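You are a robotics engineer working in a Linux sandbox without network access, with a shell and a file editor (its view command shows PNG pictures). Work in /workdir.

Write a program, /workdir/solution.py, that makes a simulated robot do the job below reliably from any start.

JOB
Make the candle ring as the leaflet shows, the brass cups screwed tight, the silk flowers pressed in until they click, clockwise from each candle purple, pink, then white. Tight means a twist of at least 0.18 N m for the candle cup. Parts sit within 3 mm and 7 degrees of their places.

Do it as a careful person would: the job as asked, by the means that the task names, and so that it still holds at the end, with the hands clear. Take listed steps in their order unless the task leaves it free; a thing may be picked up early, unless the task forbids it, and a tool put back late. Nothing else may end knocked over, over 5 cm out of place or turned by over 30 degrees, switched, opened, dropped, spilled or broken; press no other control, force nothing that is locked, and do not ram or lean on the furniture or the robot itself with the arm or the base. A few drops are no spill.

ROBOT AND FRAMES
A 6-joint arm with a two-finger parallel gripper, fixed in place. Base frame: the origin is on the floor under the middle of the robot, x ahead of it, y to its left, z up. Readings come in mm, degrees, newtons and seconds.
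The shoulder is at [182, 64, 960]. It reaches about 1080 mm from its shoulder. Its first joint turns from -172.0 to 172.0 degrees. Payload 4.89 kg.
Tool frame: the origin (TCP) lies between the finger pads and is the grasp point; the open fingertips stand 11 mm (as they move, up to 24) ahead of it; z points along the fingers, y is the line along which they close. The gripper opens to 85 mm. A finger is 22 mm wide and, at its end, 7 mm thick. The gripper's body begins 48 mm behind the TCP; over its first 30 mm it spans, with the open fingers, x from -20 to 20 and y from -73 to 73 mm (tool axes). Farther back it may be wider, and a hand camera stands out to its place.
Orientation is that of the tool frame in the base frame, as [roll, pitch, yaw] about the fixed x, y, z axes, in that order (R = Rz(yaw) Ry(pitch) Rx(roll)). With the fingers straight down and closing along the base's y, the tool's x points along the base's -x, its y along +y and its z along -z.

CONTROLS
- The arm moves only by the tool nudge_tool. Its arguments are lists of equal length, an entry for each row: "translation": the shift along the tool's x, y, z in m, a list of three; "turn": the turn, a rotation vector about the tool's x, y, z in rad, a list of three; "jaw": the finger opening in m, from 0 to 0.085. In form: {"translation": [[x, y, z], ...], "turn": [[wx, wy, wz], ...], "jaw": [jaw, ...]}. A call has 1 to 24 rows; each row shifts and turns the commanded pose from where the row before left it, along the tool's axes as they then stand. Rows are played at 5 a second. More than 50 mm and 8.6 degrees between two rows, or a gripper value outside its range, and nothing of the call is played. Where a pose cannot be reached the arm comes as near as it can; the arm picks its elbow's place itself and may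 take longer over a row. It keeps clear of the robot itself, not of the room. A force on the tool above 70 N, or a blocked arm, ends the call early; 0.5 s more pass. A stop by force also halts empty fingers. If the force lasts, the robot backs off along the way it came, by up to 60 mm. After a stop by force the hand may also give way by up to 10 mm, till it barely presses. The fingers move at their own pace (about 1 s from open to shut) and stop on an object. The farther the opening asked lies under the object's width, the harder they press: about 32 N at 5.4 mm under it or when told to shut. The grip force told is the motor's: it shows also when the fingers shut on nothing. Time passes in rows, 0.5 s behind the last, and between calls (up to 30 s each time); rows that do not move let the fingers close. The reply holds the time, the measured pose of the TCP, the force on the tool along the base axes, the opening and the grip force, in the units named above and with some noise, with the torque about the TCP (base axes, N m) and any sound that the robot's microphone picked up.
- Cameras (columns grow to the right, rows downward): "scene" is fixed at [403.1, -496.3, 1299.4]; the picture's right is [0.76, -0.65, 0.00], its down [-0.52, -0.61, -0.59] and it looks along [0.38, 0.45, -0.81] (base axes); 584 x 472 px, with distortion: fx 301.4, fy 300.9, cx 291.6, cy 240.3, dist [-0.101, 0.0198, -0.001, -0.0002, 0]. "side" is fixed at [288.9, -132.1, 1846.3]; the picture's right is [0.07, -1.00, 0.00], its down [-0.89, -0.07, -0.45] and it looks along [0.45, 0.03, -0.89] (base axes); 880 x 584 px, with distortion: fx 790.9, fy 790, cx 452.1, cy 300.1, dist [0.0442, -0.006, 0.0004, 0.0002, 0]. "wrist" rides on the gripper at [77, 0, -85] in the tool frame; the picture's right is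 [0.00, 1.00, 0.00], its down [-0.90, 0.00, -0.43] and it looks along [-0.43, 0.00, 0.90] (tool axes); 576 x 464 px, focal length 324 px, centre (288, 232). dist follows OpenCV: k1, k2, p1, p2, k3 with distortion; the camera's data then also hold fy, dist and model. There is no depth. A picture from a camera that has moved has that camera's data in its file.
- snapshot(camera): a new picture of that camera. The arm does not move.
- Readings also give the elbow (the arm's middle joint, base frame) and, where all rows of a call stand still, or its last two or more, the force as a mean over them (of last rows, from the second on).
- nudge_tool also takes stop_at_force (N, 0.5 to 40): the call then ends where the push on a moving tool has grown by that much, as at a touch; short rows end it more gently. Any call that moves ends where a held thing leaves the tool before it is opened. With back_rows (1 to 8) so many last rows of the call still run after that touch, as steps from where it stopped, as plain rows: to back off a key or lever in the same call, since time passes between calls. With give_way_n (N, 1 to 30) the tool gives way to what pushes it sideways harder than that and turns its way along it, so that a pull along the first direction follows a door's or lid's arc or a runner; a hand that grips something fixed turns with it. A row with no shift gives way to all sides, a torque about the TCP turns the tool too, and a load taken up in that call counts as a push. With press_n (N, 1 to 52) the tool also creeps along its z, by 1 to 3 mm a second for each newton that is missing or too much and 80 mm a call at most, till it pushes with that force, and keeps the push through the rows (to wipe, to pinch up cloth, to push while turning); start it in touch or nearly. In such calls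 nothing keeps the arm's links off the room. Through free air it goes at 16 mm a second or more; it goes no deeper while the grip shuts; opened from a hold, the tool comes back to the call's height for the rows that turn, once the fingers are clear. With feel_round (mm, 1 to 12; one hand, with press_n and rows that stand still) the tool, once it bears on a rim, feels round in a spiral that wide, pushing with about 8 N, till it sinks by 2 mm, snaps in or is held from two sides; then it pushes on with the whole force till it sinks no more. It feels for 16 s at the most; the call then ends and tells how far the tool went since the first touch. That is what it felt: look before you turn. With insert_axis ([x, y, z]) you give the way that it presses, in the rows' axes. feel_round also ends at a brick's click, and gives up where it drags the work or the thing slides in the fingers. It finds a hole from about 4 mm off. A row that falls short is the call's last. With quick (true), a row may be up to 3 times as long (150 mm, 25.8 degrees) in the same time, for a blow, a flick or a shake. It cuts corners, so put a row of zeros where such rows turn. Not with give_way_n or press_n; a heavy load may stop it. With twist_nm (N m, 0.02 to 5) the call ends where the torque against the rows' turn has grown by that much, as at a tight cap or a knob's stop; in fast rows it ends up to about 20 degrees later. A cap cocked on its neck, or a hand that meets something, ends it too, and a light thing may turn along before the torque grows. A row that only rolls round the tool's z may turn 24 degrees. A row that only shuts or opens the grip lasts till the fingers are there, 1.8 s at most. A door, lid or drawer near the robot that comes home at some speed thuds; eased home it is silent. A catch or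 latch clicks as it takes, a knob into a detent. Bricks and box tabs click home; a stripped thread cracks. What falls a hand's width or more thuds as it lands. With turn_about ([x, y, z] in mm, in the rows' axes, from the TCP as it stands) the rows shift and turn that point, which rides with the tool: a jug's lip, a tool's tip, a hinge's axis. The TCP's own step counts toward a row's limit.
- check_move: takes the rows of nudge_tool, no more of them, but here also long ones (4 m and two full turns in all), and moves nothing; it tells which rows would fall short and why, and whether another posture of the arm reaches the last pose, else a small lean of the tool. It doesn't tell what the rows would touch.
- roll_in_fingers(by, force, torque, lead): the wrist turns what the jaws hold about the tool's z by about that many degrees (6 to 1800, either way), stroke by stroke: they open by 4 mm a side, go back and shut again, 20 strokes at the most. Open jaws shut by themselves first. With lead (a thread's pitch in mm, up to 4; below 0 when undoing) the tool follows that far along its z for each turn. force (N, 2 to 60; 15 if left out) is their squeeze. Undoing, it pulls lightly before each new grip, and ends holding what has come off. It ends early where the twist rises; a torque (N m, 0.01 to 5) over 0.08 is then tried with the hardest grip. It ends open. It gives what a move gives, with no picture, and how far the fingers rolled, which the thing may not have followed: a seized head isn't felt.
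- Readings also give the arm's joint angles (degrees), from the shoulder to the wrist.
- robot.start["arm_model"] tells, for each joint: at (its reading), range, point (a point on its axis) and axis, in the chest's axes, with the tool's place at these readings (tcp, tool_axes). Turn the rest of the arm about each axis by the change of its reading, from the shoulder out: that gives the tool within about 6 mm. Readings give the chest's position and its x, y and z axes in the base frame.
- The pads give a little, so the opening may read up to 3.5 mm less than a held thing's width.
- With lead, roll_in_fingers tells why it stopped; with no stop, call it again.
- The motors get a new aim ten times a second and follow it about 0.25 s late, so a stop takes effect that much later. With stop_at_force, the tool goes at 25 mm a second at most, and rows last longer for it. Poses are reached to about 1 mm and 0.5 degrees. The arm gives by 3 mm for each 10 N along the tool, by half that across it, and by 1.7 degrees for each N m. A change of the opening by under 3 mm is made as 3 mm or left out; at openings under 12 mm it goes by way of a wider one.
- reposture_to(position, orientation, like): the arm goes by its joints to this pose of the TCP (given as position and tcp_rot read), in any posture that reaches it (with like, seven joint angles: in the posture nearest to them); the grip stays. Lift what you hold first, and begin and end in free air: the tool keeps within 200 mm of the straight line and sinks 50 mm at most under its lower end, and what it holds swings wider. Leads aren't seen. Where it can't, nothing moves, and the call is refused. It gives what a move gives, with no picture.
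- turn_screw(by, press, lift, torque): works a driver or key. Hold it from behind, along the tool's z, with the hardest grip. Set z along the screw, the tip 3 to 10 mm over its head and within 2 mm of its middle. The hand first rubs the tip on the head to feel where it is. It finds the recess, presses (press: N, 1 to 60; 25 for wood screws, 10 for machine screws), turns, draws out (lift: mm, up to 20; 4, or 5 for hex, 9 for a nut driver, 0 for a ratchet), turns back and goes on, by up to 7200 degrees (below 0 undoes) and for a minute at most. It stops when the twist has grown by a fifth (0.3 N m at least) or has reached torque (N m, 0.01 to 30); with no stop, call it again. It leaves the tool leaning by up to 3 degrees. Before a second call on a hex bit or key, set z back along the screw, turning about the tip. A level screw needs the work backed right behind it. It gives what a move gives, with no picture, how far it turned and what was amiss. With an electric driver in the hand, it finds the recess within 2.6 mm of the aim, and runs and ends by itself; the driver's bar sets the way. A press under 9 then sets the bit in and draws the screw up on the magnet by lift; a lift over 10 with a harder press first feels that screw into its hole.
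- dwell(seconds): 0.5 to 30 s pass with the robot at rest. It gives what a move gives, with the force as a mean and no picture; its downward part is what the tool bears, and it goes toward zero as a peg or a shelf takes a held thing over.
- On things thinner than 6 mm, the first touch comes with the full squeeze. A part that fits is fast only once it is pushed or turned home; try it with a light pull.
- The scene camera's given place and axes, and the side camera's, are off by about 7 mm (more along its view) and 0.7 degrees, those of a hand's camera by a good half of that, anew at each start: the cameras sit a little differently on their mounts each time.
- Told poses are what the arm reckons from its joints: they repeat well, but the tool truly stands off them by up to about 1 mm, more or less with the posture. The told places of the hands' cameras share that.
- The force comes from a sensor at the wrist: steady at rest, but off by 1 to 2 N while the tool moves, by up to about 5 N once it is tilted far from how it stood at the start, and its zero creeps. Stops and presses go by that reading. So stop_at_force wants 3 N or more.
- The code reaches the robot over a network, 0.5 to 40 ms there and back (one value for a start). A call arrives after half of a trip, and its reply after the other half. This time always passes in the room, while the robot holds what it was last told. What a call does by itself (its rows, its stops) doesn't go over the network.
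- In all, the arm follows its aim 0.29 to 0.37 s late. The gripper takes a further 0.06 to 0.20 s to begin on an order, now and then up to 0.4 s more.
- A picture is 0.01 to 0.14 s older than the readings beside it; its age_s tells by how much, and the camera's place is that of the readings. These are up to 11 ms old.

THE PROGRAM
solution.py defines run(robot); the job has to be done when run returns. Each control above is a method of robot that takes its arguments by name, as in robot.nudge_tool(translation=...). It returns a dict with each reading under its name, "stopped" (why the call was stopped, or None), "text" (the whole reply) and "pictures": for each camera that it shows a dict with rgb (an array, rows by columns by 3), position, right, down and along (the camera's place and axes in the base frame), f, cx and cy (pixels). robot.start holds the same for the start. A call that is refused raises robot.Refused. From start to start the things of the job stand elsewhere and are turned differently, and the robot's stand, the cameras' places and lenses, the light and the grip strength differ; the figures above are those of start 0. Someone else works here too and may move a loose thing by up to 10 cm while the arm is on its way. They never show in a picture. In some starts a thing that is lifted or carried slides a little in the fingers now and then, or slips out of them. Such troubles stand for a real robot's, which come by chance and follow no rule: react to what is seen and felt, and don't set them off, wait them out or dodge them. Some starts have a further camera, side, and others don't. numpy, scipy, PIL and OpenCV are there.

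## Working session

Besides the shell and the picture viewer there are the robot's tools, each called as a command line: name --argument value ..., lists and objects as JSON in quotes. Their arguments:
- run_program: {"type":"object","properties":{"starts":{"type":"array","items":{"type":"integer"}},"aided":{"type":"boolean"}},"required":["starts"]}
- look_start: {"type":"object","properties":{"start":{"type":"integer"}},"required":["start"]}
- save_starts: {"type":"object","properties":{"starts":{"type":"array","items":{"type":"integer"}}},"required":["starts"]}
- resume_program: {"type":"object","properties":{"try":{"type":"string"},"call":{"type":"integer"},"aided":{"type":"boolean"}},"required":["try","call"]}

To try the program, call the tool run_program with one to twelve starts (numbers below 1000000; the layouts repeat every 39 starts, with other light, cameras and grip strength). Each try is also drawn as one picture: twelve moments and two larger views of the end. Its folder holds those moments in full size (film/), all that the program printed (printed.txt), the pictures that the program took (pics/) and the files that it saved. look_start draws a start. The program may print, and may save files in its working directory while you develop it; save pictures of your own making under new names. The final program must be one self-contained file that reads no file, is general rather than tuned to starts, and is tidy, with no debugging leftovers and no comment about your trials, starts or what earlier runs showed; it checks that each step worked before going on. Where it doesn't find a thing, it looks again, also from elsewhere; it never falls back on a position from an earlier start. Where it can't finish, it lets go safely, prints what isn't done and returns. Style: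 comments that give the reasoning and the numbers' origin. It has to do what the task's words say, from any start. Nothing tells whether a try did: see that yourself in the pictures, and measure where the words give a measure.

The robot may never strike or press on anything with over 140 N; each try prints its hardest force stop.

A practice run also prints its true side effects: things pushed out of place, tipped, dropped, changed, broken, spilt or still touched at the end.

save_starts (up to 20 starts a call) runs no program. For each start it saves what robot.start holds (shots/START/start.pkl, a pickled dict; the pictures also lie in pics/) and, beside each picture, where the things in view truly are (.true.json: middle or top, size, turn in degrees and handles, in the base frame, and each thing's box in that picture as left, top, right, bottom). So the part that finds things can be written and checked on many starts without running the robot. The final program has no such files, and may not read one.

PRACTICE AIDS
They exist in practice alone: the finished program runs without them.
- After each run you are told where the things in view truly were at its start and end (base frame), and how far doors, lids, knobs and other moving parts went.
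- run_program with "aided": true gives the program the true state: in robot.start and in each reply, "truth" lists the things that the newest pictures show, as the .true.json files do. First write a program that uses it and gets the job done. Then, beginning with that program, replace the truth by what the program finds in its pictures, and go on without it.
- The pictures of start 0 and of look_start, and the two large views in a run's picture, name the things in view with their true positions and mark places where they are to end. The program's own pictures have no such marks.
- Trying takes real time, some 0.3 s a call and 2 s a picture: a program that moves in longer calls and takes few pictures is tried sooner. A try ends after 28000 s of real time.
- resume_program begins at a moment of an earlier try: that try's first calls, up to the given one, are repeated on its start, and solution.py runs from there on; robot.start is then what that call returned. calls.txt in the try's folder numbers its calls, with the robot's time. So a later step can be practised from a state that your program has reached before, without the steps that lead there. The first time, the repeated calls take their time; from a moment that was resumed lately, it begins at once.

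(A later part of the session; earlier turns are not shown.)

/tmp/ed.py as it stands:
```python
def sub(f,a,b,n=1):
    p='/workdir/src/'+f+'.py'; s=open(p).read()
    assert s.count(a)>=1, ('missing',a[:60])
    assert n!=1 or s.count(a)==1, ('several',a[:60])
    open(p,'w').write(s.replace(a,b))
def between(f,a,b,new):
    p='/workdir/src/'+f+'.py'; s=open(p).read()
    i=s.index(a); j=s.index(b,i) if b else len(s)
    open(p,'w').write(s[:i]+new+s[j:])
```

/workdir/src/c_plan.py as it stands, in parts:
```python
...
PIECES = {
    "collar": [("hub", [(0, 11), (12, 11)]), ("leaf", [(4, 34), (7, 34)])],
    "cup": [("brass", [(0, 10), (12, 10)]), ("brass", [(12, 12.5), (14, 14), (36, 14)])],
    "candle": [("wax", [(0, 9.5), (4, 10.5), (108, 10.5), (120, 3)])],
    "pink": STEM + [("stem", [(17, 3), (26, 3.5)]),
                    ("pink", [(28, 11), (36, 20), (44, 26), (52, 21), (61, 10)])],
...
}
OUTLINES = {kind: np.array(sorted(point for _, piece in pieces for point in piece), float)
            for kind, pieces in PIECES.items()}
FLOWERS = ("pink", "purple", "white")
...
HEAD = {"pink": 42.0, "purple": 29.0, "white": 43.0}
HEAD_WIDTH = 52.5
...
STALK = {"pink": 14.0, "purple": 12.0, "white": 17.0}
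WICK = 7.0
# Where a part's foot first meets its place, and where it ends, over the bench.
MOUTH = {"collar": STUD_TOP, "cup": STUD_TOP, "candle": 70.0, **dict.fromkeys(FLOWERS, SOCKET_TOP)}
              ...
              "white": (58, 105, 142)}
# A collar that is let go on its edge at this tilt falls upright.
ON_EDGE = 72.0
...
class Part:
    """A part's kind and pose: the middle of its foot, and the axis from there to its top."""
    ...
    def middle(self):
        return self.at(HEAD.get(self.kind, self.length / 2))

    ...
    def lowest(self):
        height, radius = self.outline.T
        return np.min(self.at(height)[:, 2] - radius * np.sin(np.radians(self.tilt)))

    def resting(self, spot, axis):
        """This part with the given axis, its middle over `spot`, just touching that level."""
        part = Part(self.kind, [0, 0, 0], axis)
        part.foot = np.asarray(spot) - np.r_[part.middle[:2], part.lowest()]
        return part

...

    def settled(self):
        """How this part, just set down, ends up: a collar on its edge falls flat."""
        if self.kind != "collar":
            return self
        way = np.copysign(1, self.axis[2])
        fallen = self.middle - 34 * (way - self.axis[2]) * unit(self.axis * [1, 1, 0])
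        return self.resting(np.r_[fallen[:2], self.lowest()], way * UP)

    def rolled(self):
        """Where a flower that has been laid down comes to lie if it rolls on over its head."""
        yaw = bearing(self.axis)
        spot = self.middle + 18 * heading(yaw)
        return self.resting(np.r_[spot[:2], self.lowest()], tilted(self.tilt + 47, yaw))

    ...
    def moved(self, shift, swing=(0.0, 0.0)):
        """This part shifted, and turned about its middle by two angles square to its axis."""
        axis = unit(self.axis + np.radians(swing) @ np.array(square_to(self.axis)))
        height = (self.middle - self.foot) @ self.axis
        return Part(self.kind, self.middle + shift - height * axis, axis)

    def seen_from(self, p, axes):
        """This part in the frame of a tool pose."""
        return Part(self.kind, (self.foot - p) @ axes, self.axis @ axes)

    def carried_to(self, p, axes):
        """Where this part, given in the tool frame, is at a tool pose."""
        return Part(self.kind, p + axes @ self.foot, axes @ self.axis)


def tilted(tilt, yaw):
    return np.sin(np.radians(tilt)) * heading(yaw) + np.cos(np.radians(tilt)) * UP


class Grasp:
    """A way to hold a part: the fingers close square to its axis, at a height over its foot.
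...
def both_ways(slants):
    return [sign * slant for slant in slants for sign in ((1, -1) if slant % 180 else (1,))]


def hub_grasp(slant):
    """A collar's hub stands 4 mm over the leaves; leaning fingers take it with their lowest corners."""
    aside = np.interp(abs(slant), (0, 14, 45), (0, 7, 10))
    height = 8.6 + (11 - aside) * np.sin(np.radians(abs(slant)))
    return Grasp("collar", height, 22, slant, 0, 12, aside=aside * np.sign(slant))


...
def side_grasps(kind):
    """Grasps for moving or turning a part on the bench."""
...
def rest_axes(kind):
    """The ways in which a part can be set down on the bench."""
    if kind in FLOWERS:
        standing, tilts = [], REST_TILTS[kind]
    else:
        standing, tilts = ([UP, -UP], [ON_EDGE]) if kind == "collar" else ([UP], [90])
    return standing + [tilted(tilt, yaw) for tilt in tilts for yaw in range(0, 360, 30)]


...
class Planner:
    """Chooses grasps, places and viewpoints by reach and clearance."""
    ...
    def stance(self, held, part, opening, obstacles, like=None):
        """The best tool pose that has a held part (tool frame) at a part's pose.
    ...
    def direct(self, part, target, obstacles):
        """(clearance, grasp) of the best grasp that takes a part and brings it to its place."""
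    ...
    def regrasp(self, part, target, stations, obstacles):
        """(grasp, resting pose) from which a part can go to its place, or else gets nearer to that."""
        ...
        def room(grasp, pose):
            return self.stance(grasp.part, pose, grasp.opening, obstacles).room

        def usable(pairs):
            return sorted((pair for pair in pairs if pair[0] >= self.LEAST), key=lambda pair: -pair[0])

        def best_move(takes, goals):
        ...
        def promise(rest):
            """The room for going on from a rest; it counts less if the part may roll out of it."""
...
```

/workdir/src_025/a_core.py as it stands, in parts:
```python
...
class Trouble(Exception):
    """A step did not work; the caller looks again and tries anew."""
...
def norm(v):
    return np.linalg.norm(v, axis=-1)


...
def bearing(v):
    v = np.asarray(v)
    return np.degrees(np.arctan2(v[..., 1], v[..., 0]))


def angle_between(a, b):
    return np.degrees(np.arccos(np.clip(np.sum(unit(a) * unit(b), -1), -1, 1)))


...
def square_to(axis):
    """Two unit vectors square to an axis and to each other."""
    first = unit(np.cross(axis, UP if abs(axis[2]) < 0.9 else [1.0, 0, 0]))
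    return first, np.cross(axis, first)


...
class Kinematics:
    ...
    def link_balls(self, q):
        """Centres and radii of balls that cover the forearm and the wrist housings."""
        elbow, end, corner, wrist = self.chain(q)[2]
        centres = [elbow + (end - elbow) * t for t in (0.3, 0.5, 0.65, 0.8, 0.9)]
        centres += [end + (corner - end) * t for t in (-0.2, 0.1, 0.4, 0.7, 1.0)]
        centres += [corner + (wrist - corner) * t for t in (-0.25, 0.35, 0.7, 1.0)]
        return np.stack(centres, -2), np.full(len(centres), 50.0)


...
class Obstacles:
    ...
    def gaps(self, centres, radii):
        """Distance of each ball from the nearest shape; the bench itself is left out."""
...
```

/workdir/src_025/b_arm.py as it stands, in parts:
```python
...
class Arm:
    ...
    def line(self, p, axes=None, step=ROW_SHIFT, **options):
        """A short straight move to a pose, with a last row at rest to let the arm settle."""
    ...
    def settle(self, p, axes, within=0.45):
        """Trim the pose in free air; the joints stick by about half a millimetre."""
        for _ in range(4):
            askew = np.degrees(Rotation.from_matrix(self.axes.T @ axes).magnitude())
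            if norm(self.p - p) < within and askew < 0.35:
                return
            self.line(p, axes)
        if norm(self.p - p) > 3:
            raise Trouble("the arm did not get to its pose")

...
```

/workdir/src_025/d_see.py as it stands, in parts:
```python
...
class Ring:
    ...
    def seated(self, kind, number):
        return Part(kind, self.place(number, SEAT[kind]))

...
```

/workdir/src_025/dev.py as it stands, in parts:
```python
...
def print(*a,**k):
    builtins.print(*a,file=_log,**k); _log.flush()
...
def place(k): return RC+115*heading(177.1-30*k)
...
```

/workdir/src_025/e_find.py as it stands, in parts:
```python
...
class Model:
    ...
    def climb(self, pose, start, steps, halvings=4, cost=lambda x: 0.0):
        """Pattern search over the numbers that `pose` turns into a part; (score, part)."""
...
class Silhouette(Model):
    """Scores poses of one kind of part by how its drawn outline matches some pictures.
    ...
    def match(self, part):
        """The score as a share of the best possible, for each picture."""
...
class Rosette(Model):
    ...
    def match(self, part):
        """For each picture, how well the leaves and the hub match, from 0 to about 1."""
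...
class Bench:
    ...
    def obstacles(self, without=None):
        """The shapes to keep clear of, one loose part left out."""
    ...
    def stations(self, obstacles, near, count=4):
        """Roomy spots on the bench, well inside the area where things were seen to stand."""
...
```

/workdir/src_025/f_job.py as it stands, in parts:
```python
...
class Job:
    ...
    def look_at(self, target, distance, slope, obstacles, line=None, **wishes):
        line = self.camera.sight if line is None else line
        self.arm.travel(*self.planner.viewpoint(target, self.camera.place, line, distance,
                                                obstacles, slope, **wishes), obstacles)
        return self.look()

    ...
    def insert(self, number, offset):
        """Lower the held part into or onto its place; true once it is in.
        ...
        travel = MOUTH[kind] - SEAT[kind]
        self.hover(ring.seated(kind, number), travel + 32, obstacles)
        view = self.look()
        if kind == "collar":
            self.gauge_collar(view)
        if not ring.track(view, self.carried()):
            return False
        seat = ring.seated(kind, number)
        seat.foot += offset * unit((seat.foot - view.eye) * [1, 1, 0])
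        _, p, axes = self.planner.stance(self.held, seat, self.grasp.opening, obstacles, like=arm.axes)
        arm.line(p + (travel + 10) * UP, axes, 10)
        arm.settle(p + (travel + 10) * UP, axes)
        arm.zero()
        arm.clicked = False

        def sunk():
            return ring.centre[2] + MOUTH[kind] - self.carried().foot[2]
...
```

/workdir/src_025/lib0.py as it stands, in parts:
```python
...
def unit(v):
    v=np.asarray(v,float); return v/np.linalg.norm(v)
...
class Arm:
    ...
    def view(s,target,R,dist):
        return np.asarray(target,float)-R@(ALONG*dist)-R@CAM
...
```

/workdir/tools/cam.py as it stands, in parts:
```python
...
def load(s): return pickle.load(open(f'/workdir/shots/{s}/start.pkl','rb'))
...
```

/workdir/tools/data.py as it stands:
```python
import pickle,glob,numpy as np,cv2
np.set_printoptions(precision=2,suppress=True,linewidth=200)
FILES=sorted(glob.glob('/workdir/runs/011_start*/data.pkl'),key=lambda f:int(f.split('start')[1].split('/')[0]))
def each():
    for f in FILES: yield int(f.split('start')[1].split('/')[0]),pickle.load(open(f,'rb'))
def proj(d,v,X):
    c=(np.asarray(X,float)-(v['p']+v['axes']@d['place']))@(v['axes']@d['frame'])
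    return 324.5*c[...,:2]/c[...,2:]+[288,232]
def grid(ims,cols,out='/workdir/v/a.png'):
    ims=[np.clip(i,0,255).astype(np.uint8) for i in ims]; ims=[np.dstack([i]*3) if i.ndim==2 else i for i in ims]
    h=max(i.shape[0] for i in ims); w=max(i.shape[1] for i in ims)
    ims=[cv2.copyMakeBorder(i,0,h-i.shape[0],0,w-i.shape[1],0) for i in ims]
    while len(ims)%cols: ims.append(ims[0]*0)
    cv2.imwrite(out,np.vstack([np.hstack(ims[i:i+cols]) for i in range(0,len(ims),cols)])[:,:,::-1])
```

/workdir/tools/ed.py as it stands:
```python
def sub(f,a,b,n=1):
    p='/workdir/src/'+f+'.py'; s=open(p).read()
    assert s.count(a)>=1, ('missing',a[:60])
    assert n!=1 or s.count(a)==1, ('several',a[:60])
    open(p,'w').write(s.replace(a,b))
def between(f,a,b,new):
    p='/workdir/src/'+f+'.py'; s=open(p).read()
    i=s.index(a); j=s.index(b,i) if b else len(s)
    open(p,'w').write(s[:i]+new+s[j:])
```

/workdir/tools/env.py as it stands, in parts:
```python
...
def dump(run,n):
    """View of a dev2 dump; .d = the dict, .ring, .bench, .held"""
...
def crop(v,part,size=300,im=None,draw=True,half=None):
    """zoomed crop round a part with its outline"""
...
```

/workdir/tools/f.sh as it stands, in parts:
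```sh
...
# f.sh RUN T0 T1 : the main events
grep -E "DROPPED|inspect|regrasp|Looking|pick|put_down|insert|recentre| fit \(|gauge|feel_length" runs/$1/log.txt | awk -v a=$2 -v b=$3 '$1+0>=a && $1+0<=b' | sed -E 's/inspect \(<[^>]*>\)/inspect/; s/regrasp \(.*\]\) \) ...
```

View /workdir/v/a.png

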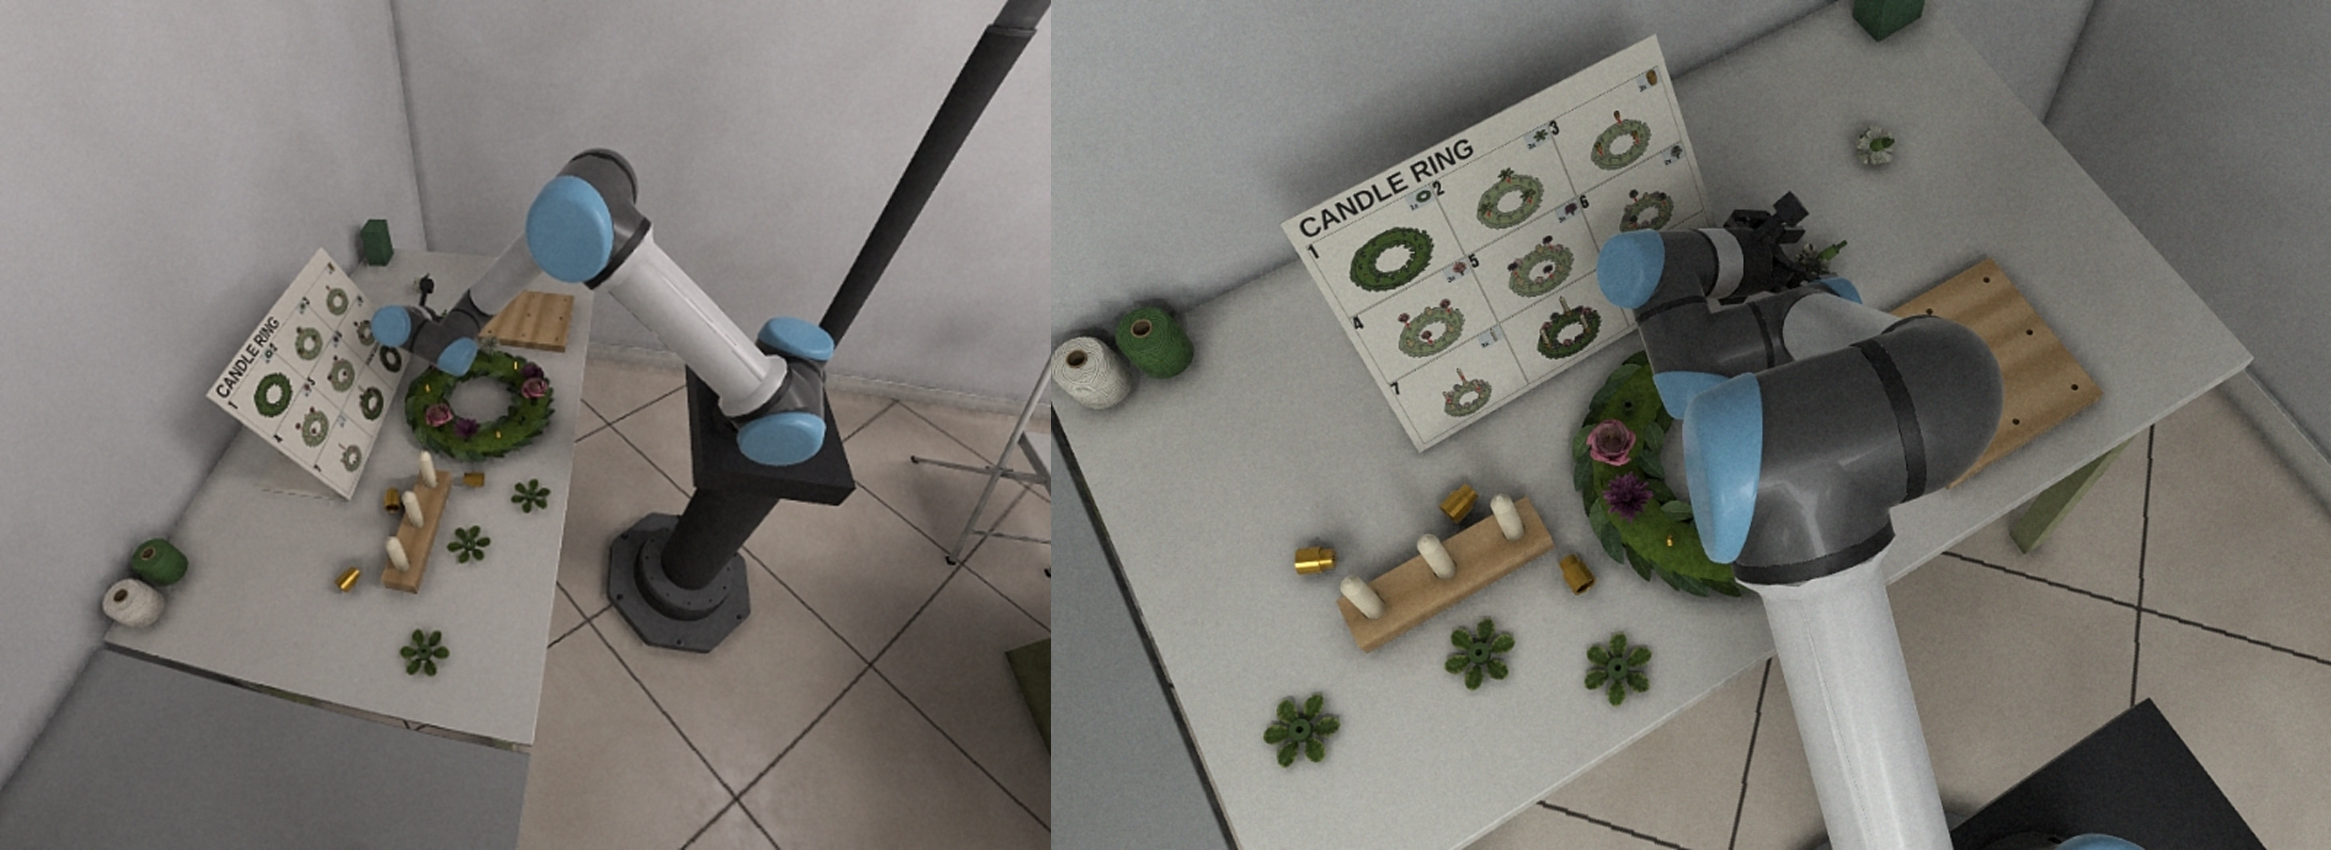

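```bash
cd /workdir && python - <<'E'
import sys; sys.path.insert(0,'tools')
from ed import *
sub('a_core','''        return np.stack(centres, -2), np.full(len(centres), 50.0)''','''        # The forearm's end is the thickest: it reaches some 63 mm past the joint's axis.
        return np.stack(centres, -2), np.array([52.0] * 4 + [58, 62, 68, 62] + [54] * 6)''')
sub('b_arm','''            self.line(p, axes)
        if norm(self.p - p) > 3:''','''            if self.line(p, axes)["stopped"]:
                raise Trouble("the arm met something")
        if norm(self.p - p) > 3:''')
sub('c_plan','''# A collar that is let go on its edge at this tilt falls upright.''','''# Let go on its edge at this tilt, a collar falls upright and a flat-headed flower onto its peg.''')
between('c_plan','    def settled(self):','    def rolled','''    def settled(self):
        """How this part ends up when it is let go."""
        if self.kind in FLOWERS:
            tilt = min((0, *REST_TILTS[self.kind]), key=lambda tilt: abs(tilt - self.tilt))
            return self.resting(np.r_[self.middle[:2], self.lowest()], tilted(tilt, bearing(self.axis)))
        if self.kind != "collar":
            return self
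        way = np.copysign(1, self.axis[2])
        fallen = self.middle - 34 * (way - self.axis[2]) * unit(self.axis * [1, 1, 0])
        return self.resting(np.r_[fallen[:2], self.lowest()], way * UP)

''')
sub('c_plan','standing, tilts = [], REST_TILTS[kind]','standing, tilts = [], REST_TILTS[kind] + (ON_EDGE,) * (kind != "white")')
E
cat > /tmp/a.py <<'E'
exec(open('/workdir/tools/env.py').read())
import types,time
st=pickle.load(open('shots/6/start.pkl','rb')); arm=Arm(types.SimpleNamespace(start=st)); pl=Planner(arm)
def G(g): return 'sl%.0f w%.0f'%(np.degrees(np.arctan2(-g.part.axis[0],-g.part.axis[2])),g.width)
for run,n,kind,foot,t,y in (('024_start1019',53,'purple',[601,-161.4,765.5],59,-129),('024_start1024',74,'purple',[660.1,-122,741.2],56.5,74),('024_start1020',73,'purple',[783.3,91,780.4],173.4,-27)):
    v=dump(run,n); b=v.bench; part=Part(kind,foot,tilted(t,y)); b.parts=[p for p in b.parts if norm(p.middle-part.middle)>20]; o=b.obstacles()
    print(run,'r',norm((part.middle-v.ring.centre)[:2]),v.ring.fitted)
    gs=[Grasp(kind,HEAD[kind],52.5,s,d,gap,a) for s in both_ways(range(0,181,10)) for d,gap in ((8,15),(3,9)) for a in (0,7,-7)]+[Grasp(kind,STALK[kind],13,s,d,gap) for s in both_ways(range(84,181,6)) for d,gap in ((5,18),(2,8))]
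    r=sorted(((pl.stance(g.part,part,g.opening,o).room,G(g),g.opening,g.risk) for g in gs),reverse=True); print([(round(x[0],1),)+x[1:] for x in r[:7]])
E
python /tmp/a.py
```

```text
024_start1019 r 98.6516466676447 {0: [], 1: ['purple'], 2: ['pink'], 3: [], 4: [], 5: [], 6: ['pink'], 7: [], 8: [], 9: [], 10: ['pink'], 11: []}
[(np.float64(6.0), 'sl90 w52', 61.5, 3.5), (np.float64(6.0), 'sl-90 w52', 61.5, 3.5), (np.float64(5.5), 'sl50 w52', 67.5, 3.5), (np.float64(5.5), 'sl-50 w52', 67.5, 3.5), (np.float64(5.4), 'sl80 w52', 61.5, 3.5), (np.float64(5.4), 'sl-80 w52', 61.5, 3.5), (np.float64(5.1), 'sl-110 w52', 61.5, 3.5)]
024_start1024 r 36.319110673413704 {0: [], 1: ['purple'], 2: ['pink'], 3: [], 4: [], 5: ['purple'], 6: ['pink'], 7: [], 8: [], 9: [], 10: ['pink'], 11: []}
[(np.float64(16.6), 'sl50 w52', 61.5, 3.5), (np.float64(16.6), 'sl-50 w52', 61.5, 3.5), (np.float64(15.7), 'sl-60 w52', 61.5, 3.5), (np.float64(14.9), 'sl60 w52', 61.5, 3.5), (np.float64(14.6), 'sl40 w52', 61.5, 3.5), (np.float64(14.6), 'sl-40 w52', 61.5, 3.5), (np.float64(13.7), 'sl50 w52', 61.5, 0.0)]
024_start1020 r 229.22337888499814 {0: [], 1: ['purple'], 2: ['pink'], 3: [], 4: [], 5: ['purple'], 6: ['pink'], 7: [], 8: [], 9: [], 10: ['pink'], 11: []}
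[(np.float64(47.2), 'sl144 w13', 31, 0.0), (np.float64(46.4), 'sl144 w13', 21, 0.0), (np.float64(44.9), 'sl-156 w13', 21, 0.0), (np.float64(43.2), 'sl162 w13', 21, 0.0), (np.float64(42.4), 'sl-160 w52', 61.5, 0.0), (np.float64(42.2), 'sl162 w13', 31, 0.0), (np.float64(42.0), 'sl-156 w13', 31, 0.0)]
```

```bash
cd /workdir && python - <<'E'
import sys; sys.path.insert(0,'tools')
from ed import *
between('c_plan','def side_grasps(kind):','def rest_axes','''def side_grasps(kind, tight=False):
    """Grasps for moving or turning a part on the bench.

    Tight ones are for a part in a corner: less deep, with less play, and also off centre.
    """
    def across(height, width, slants, depth, gap, asides=(0, 7, -7)):
        if tight:
            return [Grasp(kind, height, width, slant, depth - 3 - 2 * (depth > 6), 8.5, aside)
                    for slant in both_ways(slants) for aside in asides]
        return [Grasp(kind, height, width, slant, depth, gap) for slant in both_ways(slants)]

    if kind == "cup":
        return (across(24, 28, range(0, 181, 6), 5, 12)
                + [Grasp(kind, 18, 36, slant, 5, 14, endwise=True) for slant in (90, -90)])
    if kind == "collar":
        # Upside down, its hub is flush with the leaves: only the fingers' corners reach it,
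        # through two gaps. Upright fingers nest between the leaves' tips, 65 mm apart.
        return ([hub_grasp(slant) for slant in both_ways(range(0, 46, 9))]
                + [Grasp(kind, 2.4, 22, 180 + slant, 0, 12, aside=9.5 * np.sign(slant))
                   for slant in both_ways((45, 54))]
                + [Grasp(kind, 8.4, 65, 180, 0, 20)])
    if kind == "candle":
        return [grasp for height in ((16, 34, 52, 70, 94) if tight else (70,))
                for grasp in across(height, 21, range(30, 151, 10), 5, 14, (0,))]
    # The stem is easier to get at than a head that rests on the bench. Fingers that come
    # along it have to go deeper to reach the shoulder over the peg.
    return (across(HEAD[kind], HEAD_WIDTH, range(0, 181, 10), 8, 15)
            + across(STALK[kind], 13, range(84, 151, 6), 5, 18, (0,))
            + across(STALK[kind] + 4, 13, (160, 170, 180), 5, 18, (0,)))


''')
between('c_plan','        takes = usable((room(grasp, part)','    def viewpoint','''        def stepping_stones():
            """The rests from which one more move leads to one of the best goals."""
            seconds = usable((max(room(grasp, rest) for _, rest in goals[:6]), grasp) for grasp in grasps)
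            return usable((max([min(put, room(grasp, rest.settled())) for put, grasp in seconds], default=0),
                           rest) for rest in rests)

        goals, stones = usable((promise(rest), rest) for rest in rests), None
        for choice in (grasps, side_grasps(part.kind, tight=True)):
            takes = usable((room(grasp, part), grasp) for grasp in choice)
            move = best_move(takes, goals)
            if move is None and takes and goals:
                stones = stepping_stones() if stones is None else stones
                move = best_move(takes, stones)
            if move is not None:
                return move
        raise Trouble("no room to take the %s" % part.kind)

''')
between('f_job','        # A leaning collar must not be seen','        if np.sort(matches)[-2]','''        for slope in (20, 20, 20) if part.kind == "collar" else (36, 36, 30):
            unlike = [unit(part.middle - view.eye) for view in views]
            views.append(self.look_at(part.middle, distance, slope, obstacles, unlike=unlike))
            # Two pictures do if both match well, but a leaning collar may be edge-on in one.
            if len(views) > 1 + (part.kind == "collar"):
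                matches, found = bench.fit(part.kind, part.middle, views)
                if matches.min() > 0.55:
                    break
''')
E
cat > /tmp/g.py <<'E'
exec(open('/workdir/tools/env.py').read())
import glob,re,os
src=open('/workdir/src_025/c_plan.py').read(); ns=dict(globals()); exec(src[:src.index('OUTLINES =')],ns); OLD=ns['PIECES']; NEW=dict(PIECES)
def gauge(view,held,plumb):
    doubt = np.eye(3) - 0.9 * np.outer(plumb, plumb)
    ways = np.array([doubt @ way / (way @ doubt @ way) for way in square_to(unit(held.foot - view.camera.place))])
    model = Silhouette(held.kind, [view])
    def pose(x):
        part = held.moved(np.zeros(3), x[2:]); part.foot = held.foot + x[:2] @ ways
        return part.carried_to(view.p, view.axes)
    part = model.climb(pose, np.zeros(4), (3, 3, 6, 6), 5, lambda x: 5.0 * x[2:] @ x[2:])[1]
    return part.seen_from(view.p,view.axes),model.match(part)[0]
R={k:[] for k in FLOWERS}
for d in sorted(glob.glob('/workdir/runs/02[34]_*')):
    g=None
    for l in open(d+'/log.txt'):
        m=re.search(r' gauge \(\) -> [\d.]+ V(\d+)',l)
        if m: g=int(m.group(1)); last=None
        m=re.search(r'track \(V.* -> True \[([^\]]*)\] (\S+)',l)
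        if m: ring=np.array(m.group(1).split(),float),float(m.group(2))
        m=re.search(r'(touch|feel_for_hole) .*?\[ *([\d.]+ +-?[\d.]+ +[\d.]+) *\] F',l)
        if m: last=np.array(m.group(2).split(),float)
        m=re.search(r' insert \((\d+) 0\) -> True',l)
        if m and g:
            v=dump(os.path.basename(d),g); h=dump(os.path.basename(d),g+1); g=None
            if v.held.kind not in FLOWERS: continue
            r=h.ring; r.centre[:2],r.yaw=ring; seat=r.place(int(m.group(1)),24)
            way=unit((seat-h.eye)*[1,1,0]); out=[]
            for P in (OLD,NEW):
                PIECES.update(P); held,mm=gauge(v,v.held,v.d['plumb']); e=held.carried_to(last,h.axes).foot-seat
                out+=[e@way,e@np.cross(UP,way),e[2],mm,held.carried_to(last,h.axes).tilt]
            R[v.held.kind].append(out)
for k,x in R.items():
    x=np.array(x); print(k,len(x),'\n mean',x.mean(0),'\n std ',x.std(0),'\n max',np.abs(x).max(0))
E
python /tmp/g.py
```

```text
pink 35 
 mean [0.27 0.26 0.06 0.77 0.22 0.47 0.11 0.15 0.79 1.28] 
 std  [0.97 0.86 0.35 0.04 0.11 1.02 0.88 0.39 0.04 0.8 ] 
 max [2.58 2.47 1.16 0.86 0.47 2.58 1.73 1.47 0.86 3.08]
purple 26 
 mean [1.75 0.18 0.21 0.72 0.22 2.   0.16 0.31 0.73 0.96] 
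 std  [0.99 0.85 0.47 0.04 0.1  1.12 0.93 0.56 0.05 0.76] 
 max [4.3  1.36 2.02 0.79 0.47 4.84 1.75 2.74 0.82 3.43]
white 15 
 mean [1.13 0.32 0.68 0.64 0.24 1.13 0.32 0.68 0.64 0.24] 
 std  [1.04 0.7  0.7  0.07 0.13 1.04 0.7  0.7  0.07 0.13] 
 max [2.98 1.93 2.08 0.75 0.52 2.98 1.93 2.08 0.75 0.52]
```

```bash
cd /workdir && cat >> /tmp/g.py <<'E'
E
python - <<'E'
s=open('/tmp/g.py').read()
s=s.replace("            R[v.held.kind].append(out)","""            R[v.held.kind].append(out)
            if v.held.kind=='purple':
                print(os.path.basename(d),v.n,np.array(out[5:8]),'slant %.0f'%angle_between(-v.held.axis,UP),'moved',held.foot-v.held.foot,'from t%.0f'%angle_between(v.d['plumb'],v.held.axis))
                if len(IM)<16: IM+=[crop(v,held.carried_to(v.p,v.axes),400,im=v.rgb*1.5,half=70,draw=dr) for dr in (False,True)]""").replace("R={k","IM=[];R={k")+"\nshow(IM[:8],4)\n"
open('/tmp/g2.py','w').write(s)
E
python /tmp/g2.py | cut -c1-140
```

```text
024_start1014 44 [1.2  0.93 0.14] slant 30 moved [-0.52 -0.2   0.2 ] from t0
024_start1014 49 [2.55 0.67 0.16] slant 30 moved [-1.05 -0.03  0.4 ] from t0
024_start1014 54 [ 2.37 -0.59  0.35] slant 30 moved [-0.54  2.24  0.22] from t0
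024_start1016 63 [1.57 1.1  0.49] slant 30 moved [-1.06  0.08  0.41] from t0
024_start1016 68 [ 3.58 -1.75 -0.27] slant 30 moved [-1.04 -0.11  0.4 ] from t0
024_start1016 74 [ 1.19 -1.46  0.06] slant 30 moved [ 1.04 -0.73 -0.47] from t0
024_start1017 31 [1.77 1.45 0.53] slant 30 moved [-0.51 -0.26  0.19] from t0
024_start1017 36 [2.72 0.81 0.53] slant 30 moved [-0.97 -1.08  0.38] from t0
024_start1017 41 [ 0.95 -0.06  0.41] slant 30 moved [-0.52 -0.07  0.2 ] from t0
024_start1018 73 [ 0.95  0.89 -0.15] slant 30 moved [-0.03 -0.75  0.02] from t0
024_start1018 88 [2.19 0.11 0.34] slant 30 moved [-1.1  -0.64  0.42] from t0
024_start1019 41 [0.46 0.76 0.34] slant 30 moved [ 0.26 -0.75 -0.1 ] from t0
024_start1020 42 [1.48 1.2  0.12] slant 30 moved [-0.54 -0.73  0.21] from t0
024_start1020 57 [ 1.83 -0.77  0.37] slant 48 moved [-0.17 -1.51 -0.18] from t56
024_start1024 67 [0.89 0.44 0.29] slant 30 moved [-0.26  0.39  0.1 ] from t0
024_start1024 72 [ 2.27 -1.37  0.5 ] slant 30 moved [-0.82 -0.72  0.31] from t0
024_start1045 31 [3.89 1.   0.01] slant 30 moved [-2.07  1.17  0.83] from t0
024_start1045 46 [-0.85  0.55  2.74] slant 48 moved [-0.93  1.01 -0.34] from t55
024_start1045 51 [ 4.84 -0.26  0.52] slant 30 moved [-2.81 -1.63  1.12] from t0
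024_start1046 50 [2.5  0.94 0.47] slant 30 moved [ 0.06 -0.75 -0.03] from t0
024_start1046 56 [ 1.5  -1.16 -0.18] slant 29 moved [ 2.06 -0.78 -0.85] from t0
024_start1047 58 [2.55 1.25 0.05] slant 30 moved [ 0.7  -1.3   0.33] from t55
024_start1047 63 [ 2.16  0.01 -0.35] slant 30 moved [ 0.02 -1.5  -0.01] from t0
024_start1048 41 [2.32 0.65 0.71] slant 30 moved [-0.77 -0.6   0.3 ] from t0
024_start1048 46 [ 2.12 -0.17 -0.28] slant 30 moved [-0.02  1.12  0.01] from t0
024_start1048 51 [ 2.93 -1.09  0.05] slant 30 moved [-0.    0.19  0.  ] from t0
pink 35 
 mean [0.27 0.26 0.06 0.77 0.22 0.47 0.11 0.15 0.79 1.28] 
 std  [0.97 0.86 0.35 0.04 0.11 1.02 0.88 0.39 0.04 0.8 ] 
 max [2.58 2.47 1.16 0.86 0.47 2.58 1.73 1.47 0.86 3.08]
purple 26 
 mean [1.75 0.18 0.21 0.72 0.22 2.   0.16 0.31 0.73 0.96] 
 std  [0.99 0.85 0.47 0.04 0.1  1.12 0.93 0.56 0.05 0.76] 
 max [4.3  1.36 2.02 0.79 0.47 4.84 1.75 2.74 0.82 3.43]
white 15 
 mean [1.13 0.32 0.68 0.64 0.24 1.13 0.32 0.68 0.64 0.24] 
 std  [1.04 0.7  0.7  0.07 0.13 1.04 0.7  0.7  0.07 0.13] 
 max [2.98 1.93 2.08 0.75 0.52 2.98 1.93 2.08 0.75 0.52]
```

View /workdir/v/a.png

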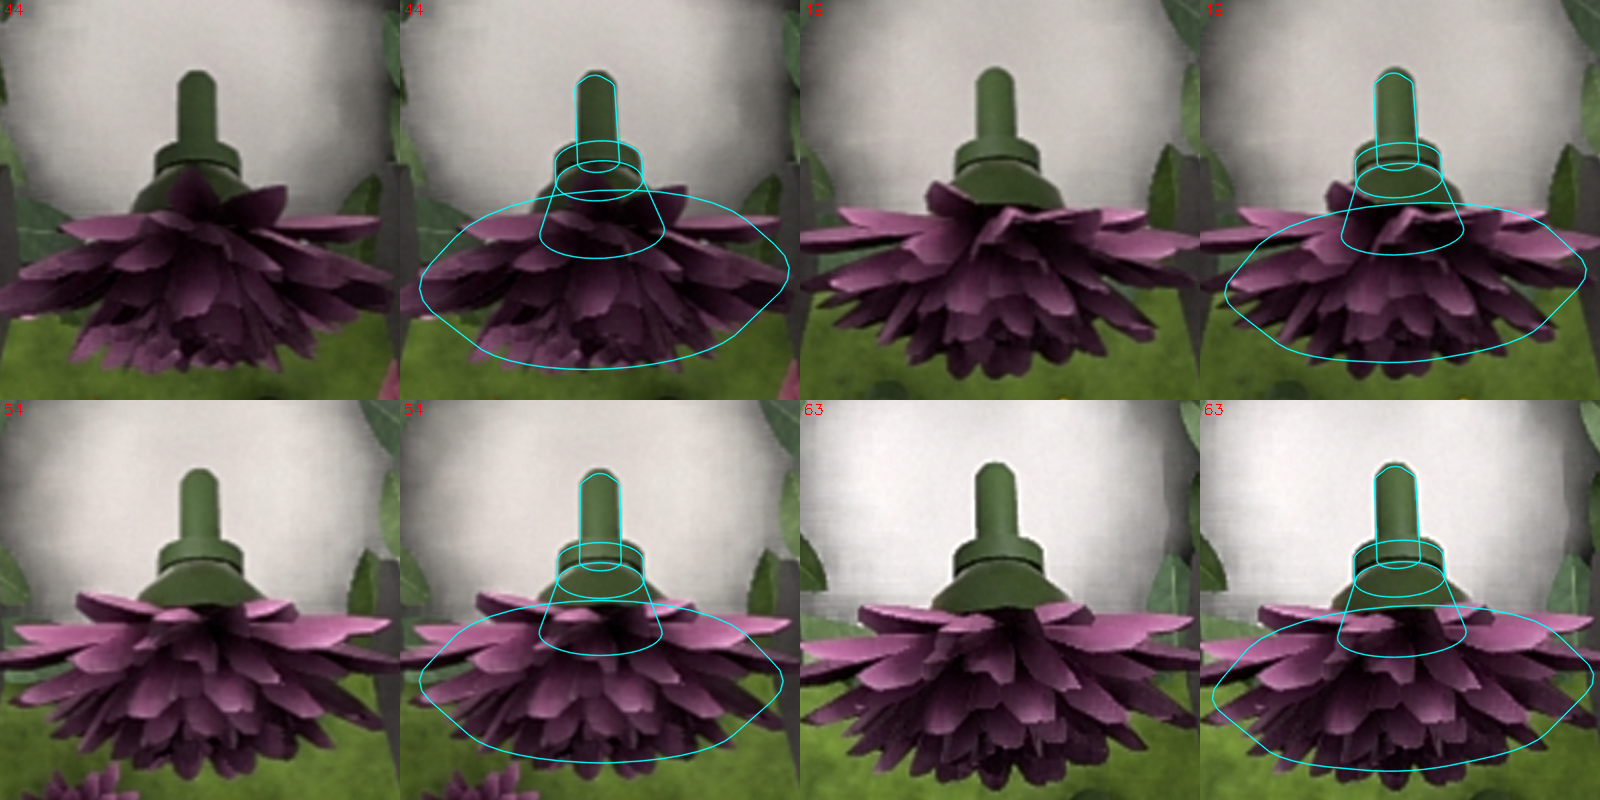

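```bash
cd /workdir && python - <<'E'
s=open('/tmp/g.py').read()
s=s.replace("for P in (OLD,NEW):","for P in (3,8,20,50):").replace("PIECES.update(P);","Silhouette.STEM_WEIGHT=P;").replace("out+=[e@way,e@np.cross(UP,way),e[2],mm,held.carried_to(last,h.axes).tilt]","out+=[e@way,e@np.cross(UP,way),mm,held.carried_to(last,h.axes).tilt]")
open('/tmp/g2.py','w').write(s)
E
python /tmp/g2.py
```

```text
pink 35 
 mean [0.47 0.11 0.79 1.28 0.41 0.09 0.75 1.77 0.38 0.1  0.7  2.38 0.29 0.08 0.66 2.87] 
 std  [1.02 0.88 0.04 0.8  0.97 0.9  0.04 0.82 1.01 1.02 0.05 0.91 0.98 1.02 0.05 1.3 ] 
 max [2.58 1.73 0.86 3.08 2.36 2.28 0.81 3.92 2.84 2.25 0.78 5.4  2.84 2.25 0.77 6.69]
purple 26 
 mean [2.   0.16 0.73 0.96 2.08 0.27 0.7  1.25 2.02 0.34 0.67 1.93 1.99 0.31 0.65 2.27] 
 std  [1.12 0.93 0.05 0.76 1.03 0.91 0.06 0.72 1.02 1.01 0.07 1.06 1.01 1.   0.08 1.47] 
 max [4.84 1.75 0.82 3.43 4.84 1.7  0.79 2.83 4.03 1.78 0.78 4.67 4.03 1.94 0.77 6.92]
white 15 
 mean [1.13 0.32 0.64 0.24 1.06 0.3  0.67 1.31 1.   0.41 0.69 1.99 1.09 0.34 0.71 1.99] 
 std  [1.04 0.7  0.07 0.13 1.04 0.72 0.07 1.51 1.   0.73 0.06 1.77 1.04 0.75 0.06 1.29] 
 max [2.98 1.93 0.75 0.52 2.72 1.93 0.78 6.43 2.72 2.11 0.8  7.58 2.72 2.11 0.8  5.7 ]
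```

```bash
cd /workdir && cat > /tmp/g3.py <<'E'
exec(open('/workdir/tools/env.py').read())
import glob,re,os
R={k:[] for k in FLOWERS}
for d in sorted(glob.glob('/workdir/runs/02[34]_*')+glob.glob('/workdir/runs/01[45]_*')):
    g=None;T=[]
    for l in open(d+'/log.txt'):
        m=re.search(r' gauge \(\) -> [\d.]+ V(\d+)',l)
        if m: g=int(m.group(1)); T=[]
        m=re.search(r'(touch|feel_for_hole) .*?\[ *([\d.]+ +-?[\d.]+ +[\d.]+) *\] F',l)
        if m: T.append(np.array(m.group(2).split(),float))
        m=re.search(r' insert \((\d+)( 0)?\) -> True',l)
        if m and g and len(T)>1:
            h=dump(os.path.basename(d),g+1); g=None
            if h.held is None or h.held.kind not in FLOWERS: continue
            seat=h.ring.place(int(m.group(1)),24); way=unit((seat-h.eye)*[1,1,0])
            R[h.held.kind].append((T[0][2]-T[-1][2],(T[-1]-T[0])@way,(T[-1]-T[0])@np.cross(UP,way)))
for k,x in R.items():
    x=np.array(x); rim=x[:,0]>9; print(k,len(x),'on rim',rim.sum(),x[rim].mean(0),x[rim].std(0),'| in',x[~rim].mean(0),x[~rim].std(0)); print(np.sort(x[rim,1]).round(1))
E
python /tmp/g3.py
```

```text
pink 86 on rim 68 [12.06  0.3   0.38] [1.02 1.33 0.82] | in [3.55 0.07 0.26] [2.45 0.66 0.72]
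[-4.5 -3.6 -2.2 -1.6 -1.5 -1.4 -1.3 -1.3 -1.2 -0.9 -0.9 -0.6 -0.6 -0.5 -0.5 -0.5 -0.4 -0.4 -0.4 -0.4 -0.3 -0.2 -0.1 -0.   0.   0.   0.   0.1  0.1  0.1  0.2  0.2  0.2  0.2  0.5  0.5  0.6  0.7  0.7
  0.7  0.8  0.8  0.8  0.8  0.9  0.9  0.9  1.   1.1  1.1  1.1  1.2  1.3  1.4  1.4  1.4  1.5  1.6  1.6  1.7  1.7  1.8  1.9  1.9  2.   2.6  2.9  2.9]
purple 75 on rim 47 [12.3   1.57  0.03] [0.98 0.96 0.61] | in [2.63 0.57 0.06] [2.14 0.45 0.62]
[-1.   0.1  0.3  0.4  0.5  0.5  0.6  0.6  0.6  0.6  0.8  0.9  1.1  1.1  1.1  1.2  1.2  1.2  1.3  1.4  1.4  1.4  1.4  1.4  1.6  1.7  1.7  1.8  1.8  2.   2.   2.   2.1  2.1  2.1  2.1  2.2  2.2  2.2
  2.4  2.4  2.5  2.6  3.   3.   3.1  4.7]
white 63 on rim 43 [12.04  0.6   0.1 ] [1.19 1.23 0.78] | in [ 3.05  0.81 -0.03] [2.31 0.86 0.51]
[-2.1 -1.6 -1.6 -1.4 -1.3 -0.9 -0.9 -0.5 -0.3 -0.2 -0.1 -0.1  0.1  0.2  0.2  0.2  0.3  0.6  0.6  0.7  0.7  0.7  0.8  0.8  0.8  0.8  0.8  0.9  0.9  1.   1.1  1.2  1.2  1.3  1.6  1.7  1.9  2.1  2.2
  2.3  2.5  2.7  3.7]
```

```bash
cd /workdir && python - <<'E'
import sys; sys.path.insert(0,'tools')
from ed import *
sub('f_job','''        seat.foot += offset * unit(''','''        seat.foot += (offset + TIP_BLUR.get(kind, 0.0)) * unit(''')
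sub('c_plan','''WICK = 7.0
''','''# A peg's tip blurs into the background, so a low view puts it this much too far off.
TIP_BLUR = {"pink": 0.4, "purple": 1.6, "white": 0.7}
WICK = 7.0
''')
E
cat > /tmp/a.py <<'E'
exec(open('/workdir/tools/env.py').read())
import types,time
st=pickle.load(open('shots/6/start.pkl','rb')); arm=Arm(types.SimpleNamespace(start=st)); pl=Planner(arm)
def G(g): return 'sl%.0f w%.0f o%.0f r%.1f'%(np.degrees(np.arctan2(-g.part.axis[0],-g.part.axis[2])),g.width,g.opening,g.risk)
for run,n,kind,foot,t,y in (('024_start1019',53,'purple',[601,-161.4,765.5],59,-129),('024_start1024',74,'purple',[660.1,-122,741.2],56.5,74),('024_start1020',73,'purple',[783.3,91,780.4],173.4,-27),('024_start1018',95,'purple',[713.3,-89.6,781.5],158.8,-116)):
    v=dump(run,n); b=v.bench; part=Part(kind,foot,tilted(t,y)); b.parts=[p for p in b.parts if norm(p.middle-part.middle)>20]; o=b.obstacles()
    tg=v.ring.seated(kind,9)
    for i in range(4):
        r,g=pl.direct(part,tg,o)
        if r>=1: print('  direct',round(r,1),G(g)); break
        t0=time.time(); g,rest=pl.regrasp(part,tg,b.stations(o,part.middle),o); part=rest.settled(); print(run,G(g),rest.foot,rest.tilt,part.tilt,'%.0fs'%(time.time()-t0))
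E
python /tmp/a.py; cat /tmp/cfg.py
```

```text
024_start1019 sl-110 w52 o68 r0.0 [804.41 101.28 741.44] 54.0 54.0 3s
  direct 40.4 sl30 w52 o68 r0.0
024_start1024 sl50 w52 o61 r0.0 [ 691.35 -124.62  740.94] 54.0 54.0 4s
  direct 14.8 sl42 w52 o68 r0.0
024_start1020 sl-126 w13 o31 r0.0 [791.87 140.58 752.43] 72.0 53.99999999999999 6s
  direct 14.0 sl36 w52 o68 r0.0
024_start1018 sl-126 w13 o31 r0.0 [ 785.75 -435.06  752.13] 72.0 54.0 5s
  direct 28.5 sl30 w52 o68 r0.0
DROP={'pink','purple','white'}; CHANCE=0.35; MOST=1; ROWS=16; SEED=0; STOP='candle'; FLIP=False; SKIP={'collar','cup'}
```

```bash
cd /workdir && echo "DROP={'pink','purple','white'}; CHANCE=0.45; MOST=1; ROWS=16; SEED=0; STOP='candle'; FLIP=False; SKIP={'collar','cup'}" > /tmp/cfg.py && ./build.sh src/dev2.py src/dev3.py /tmp/cfg.py
```

```text
(no output)
```

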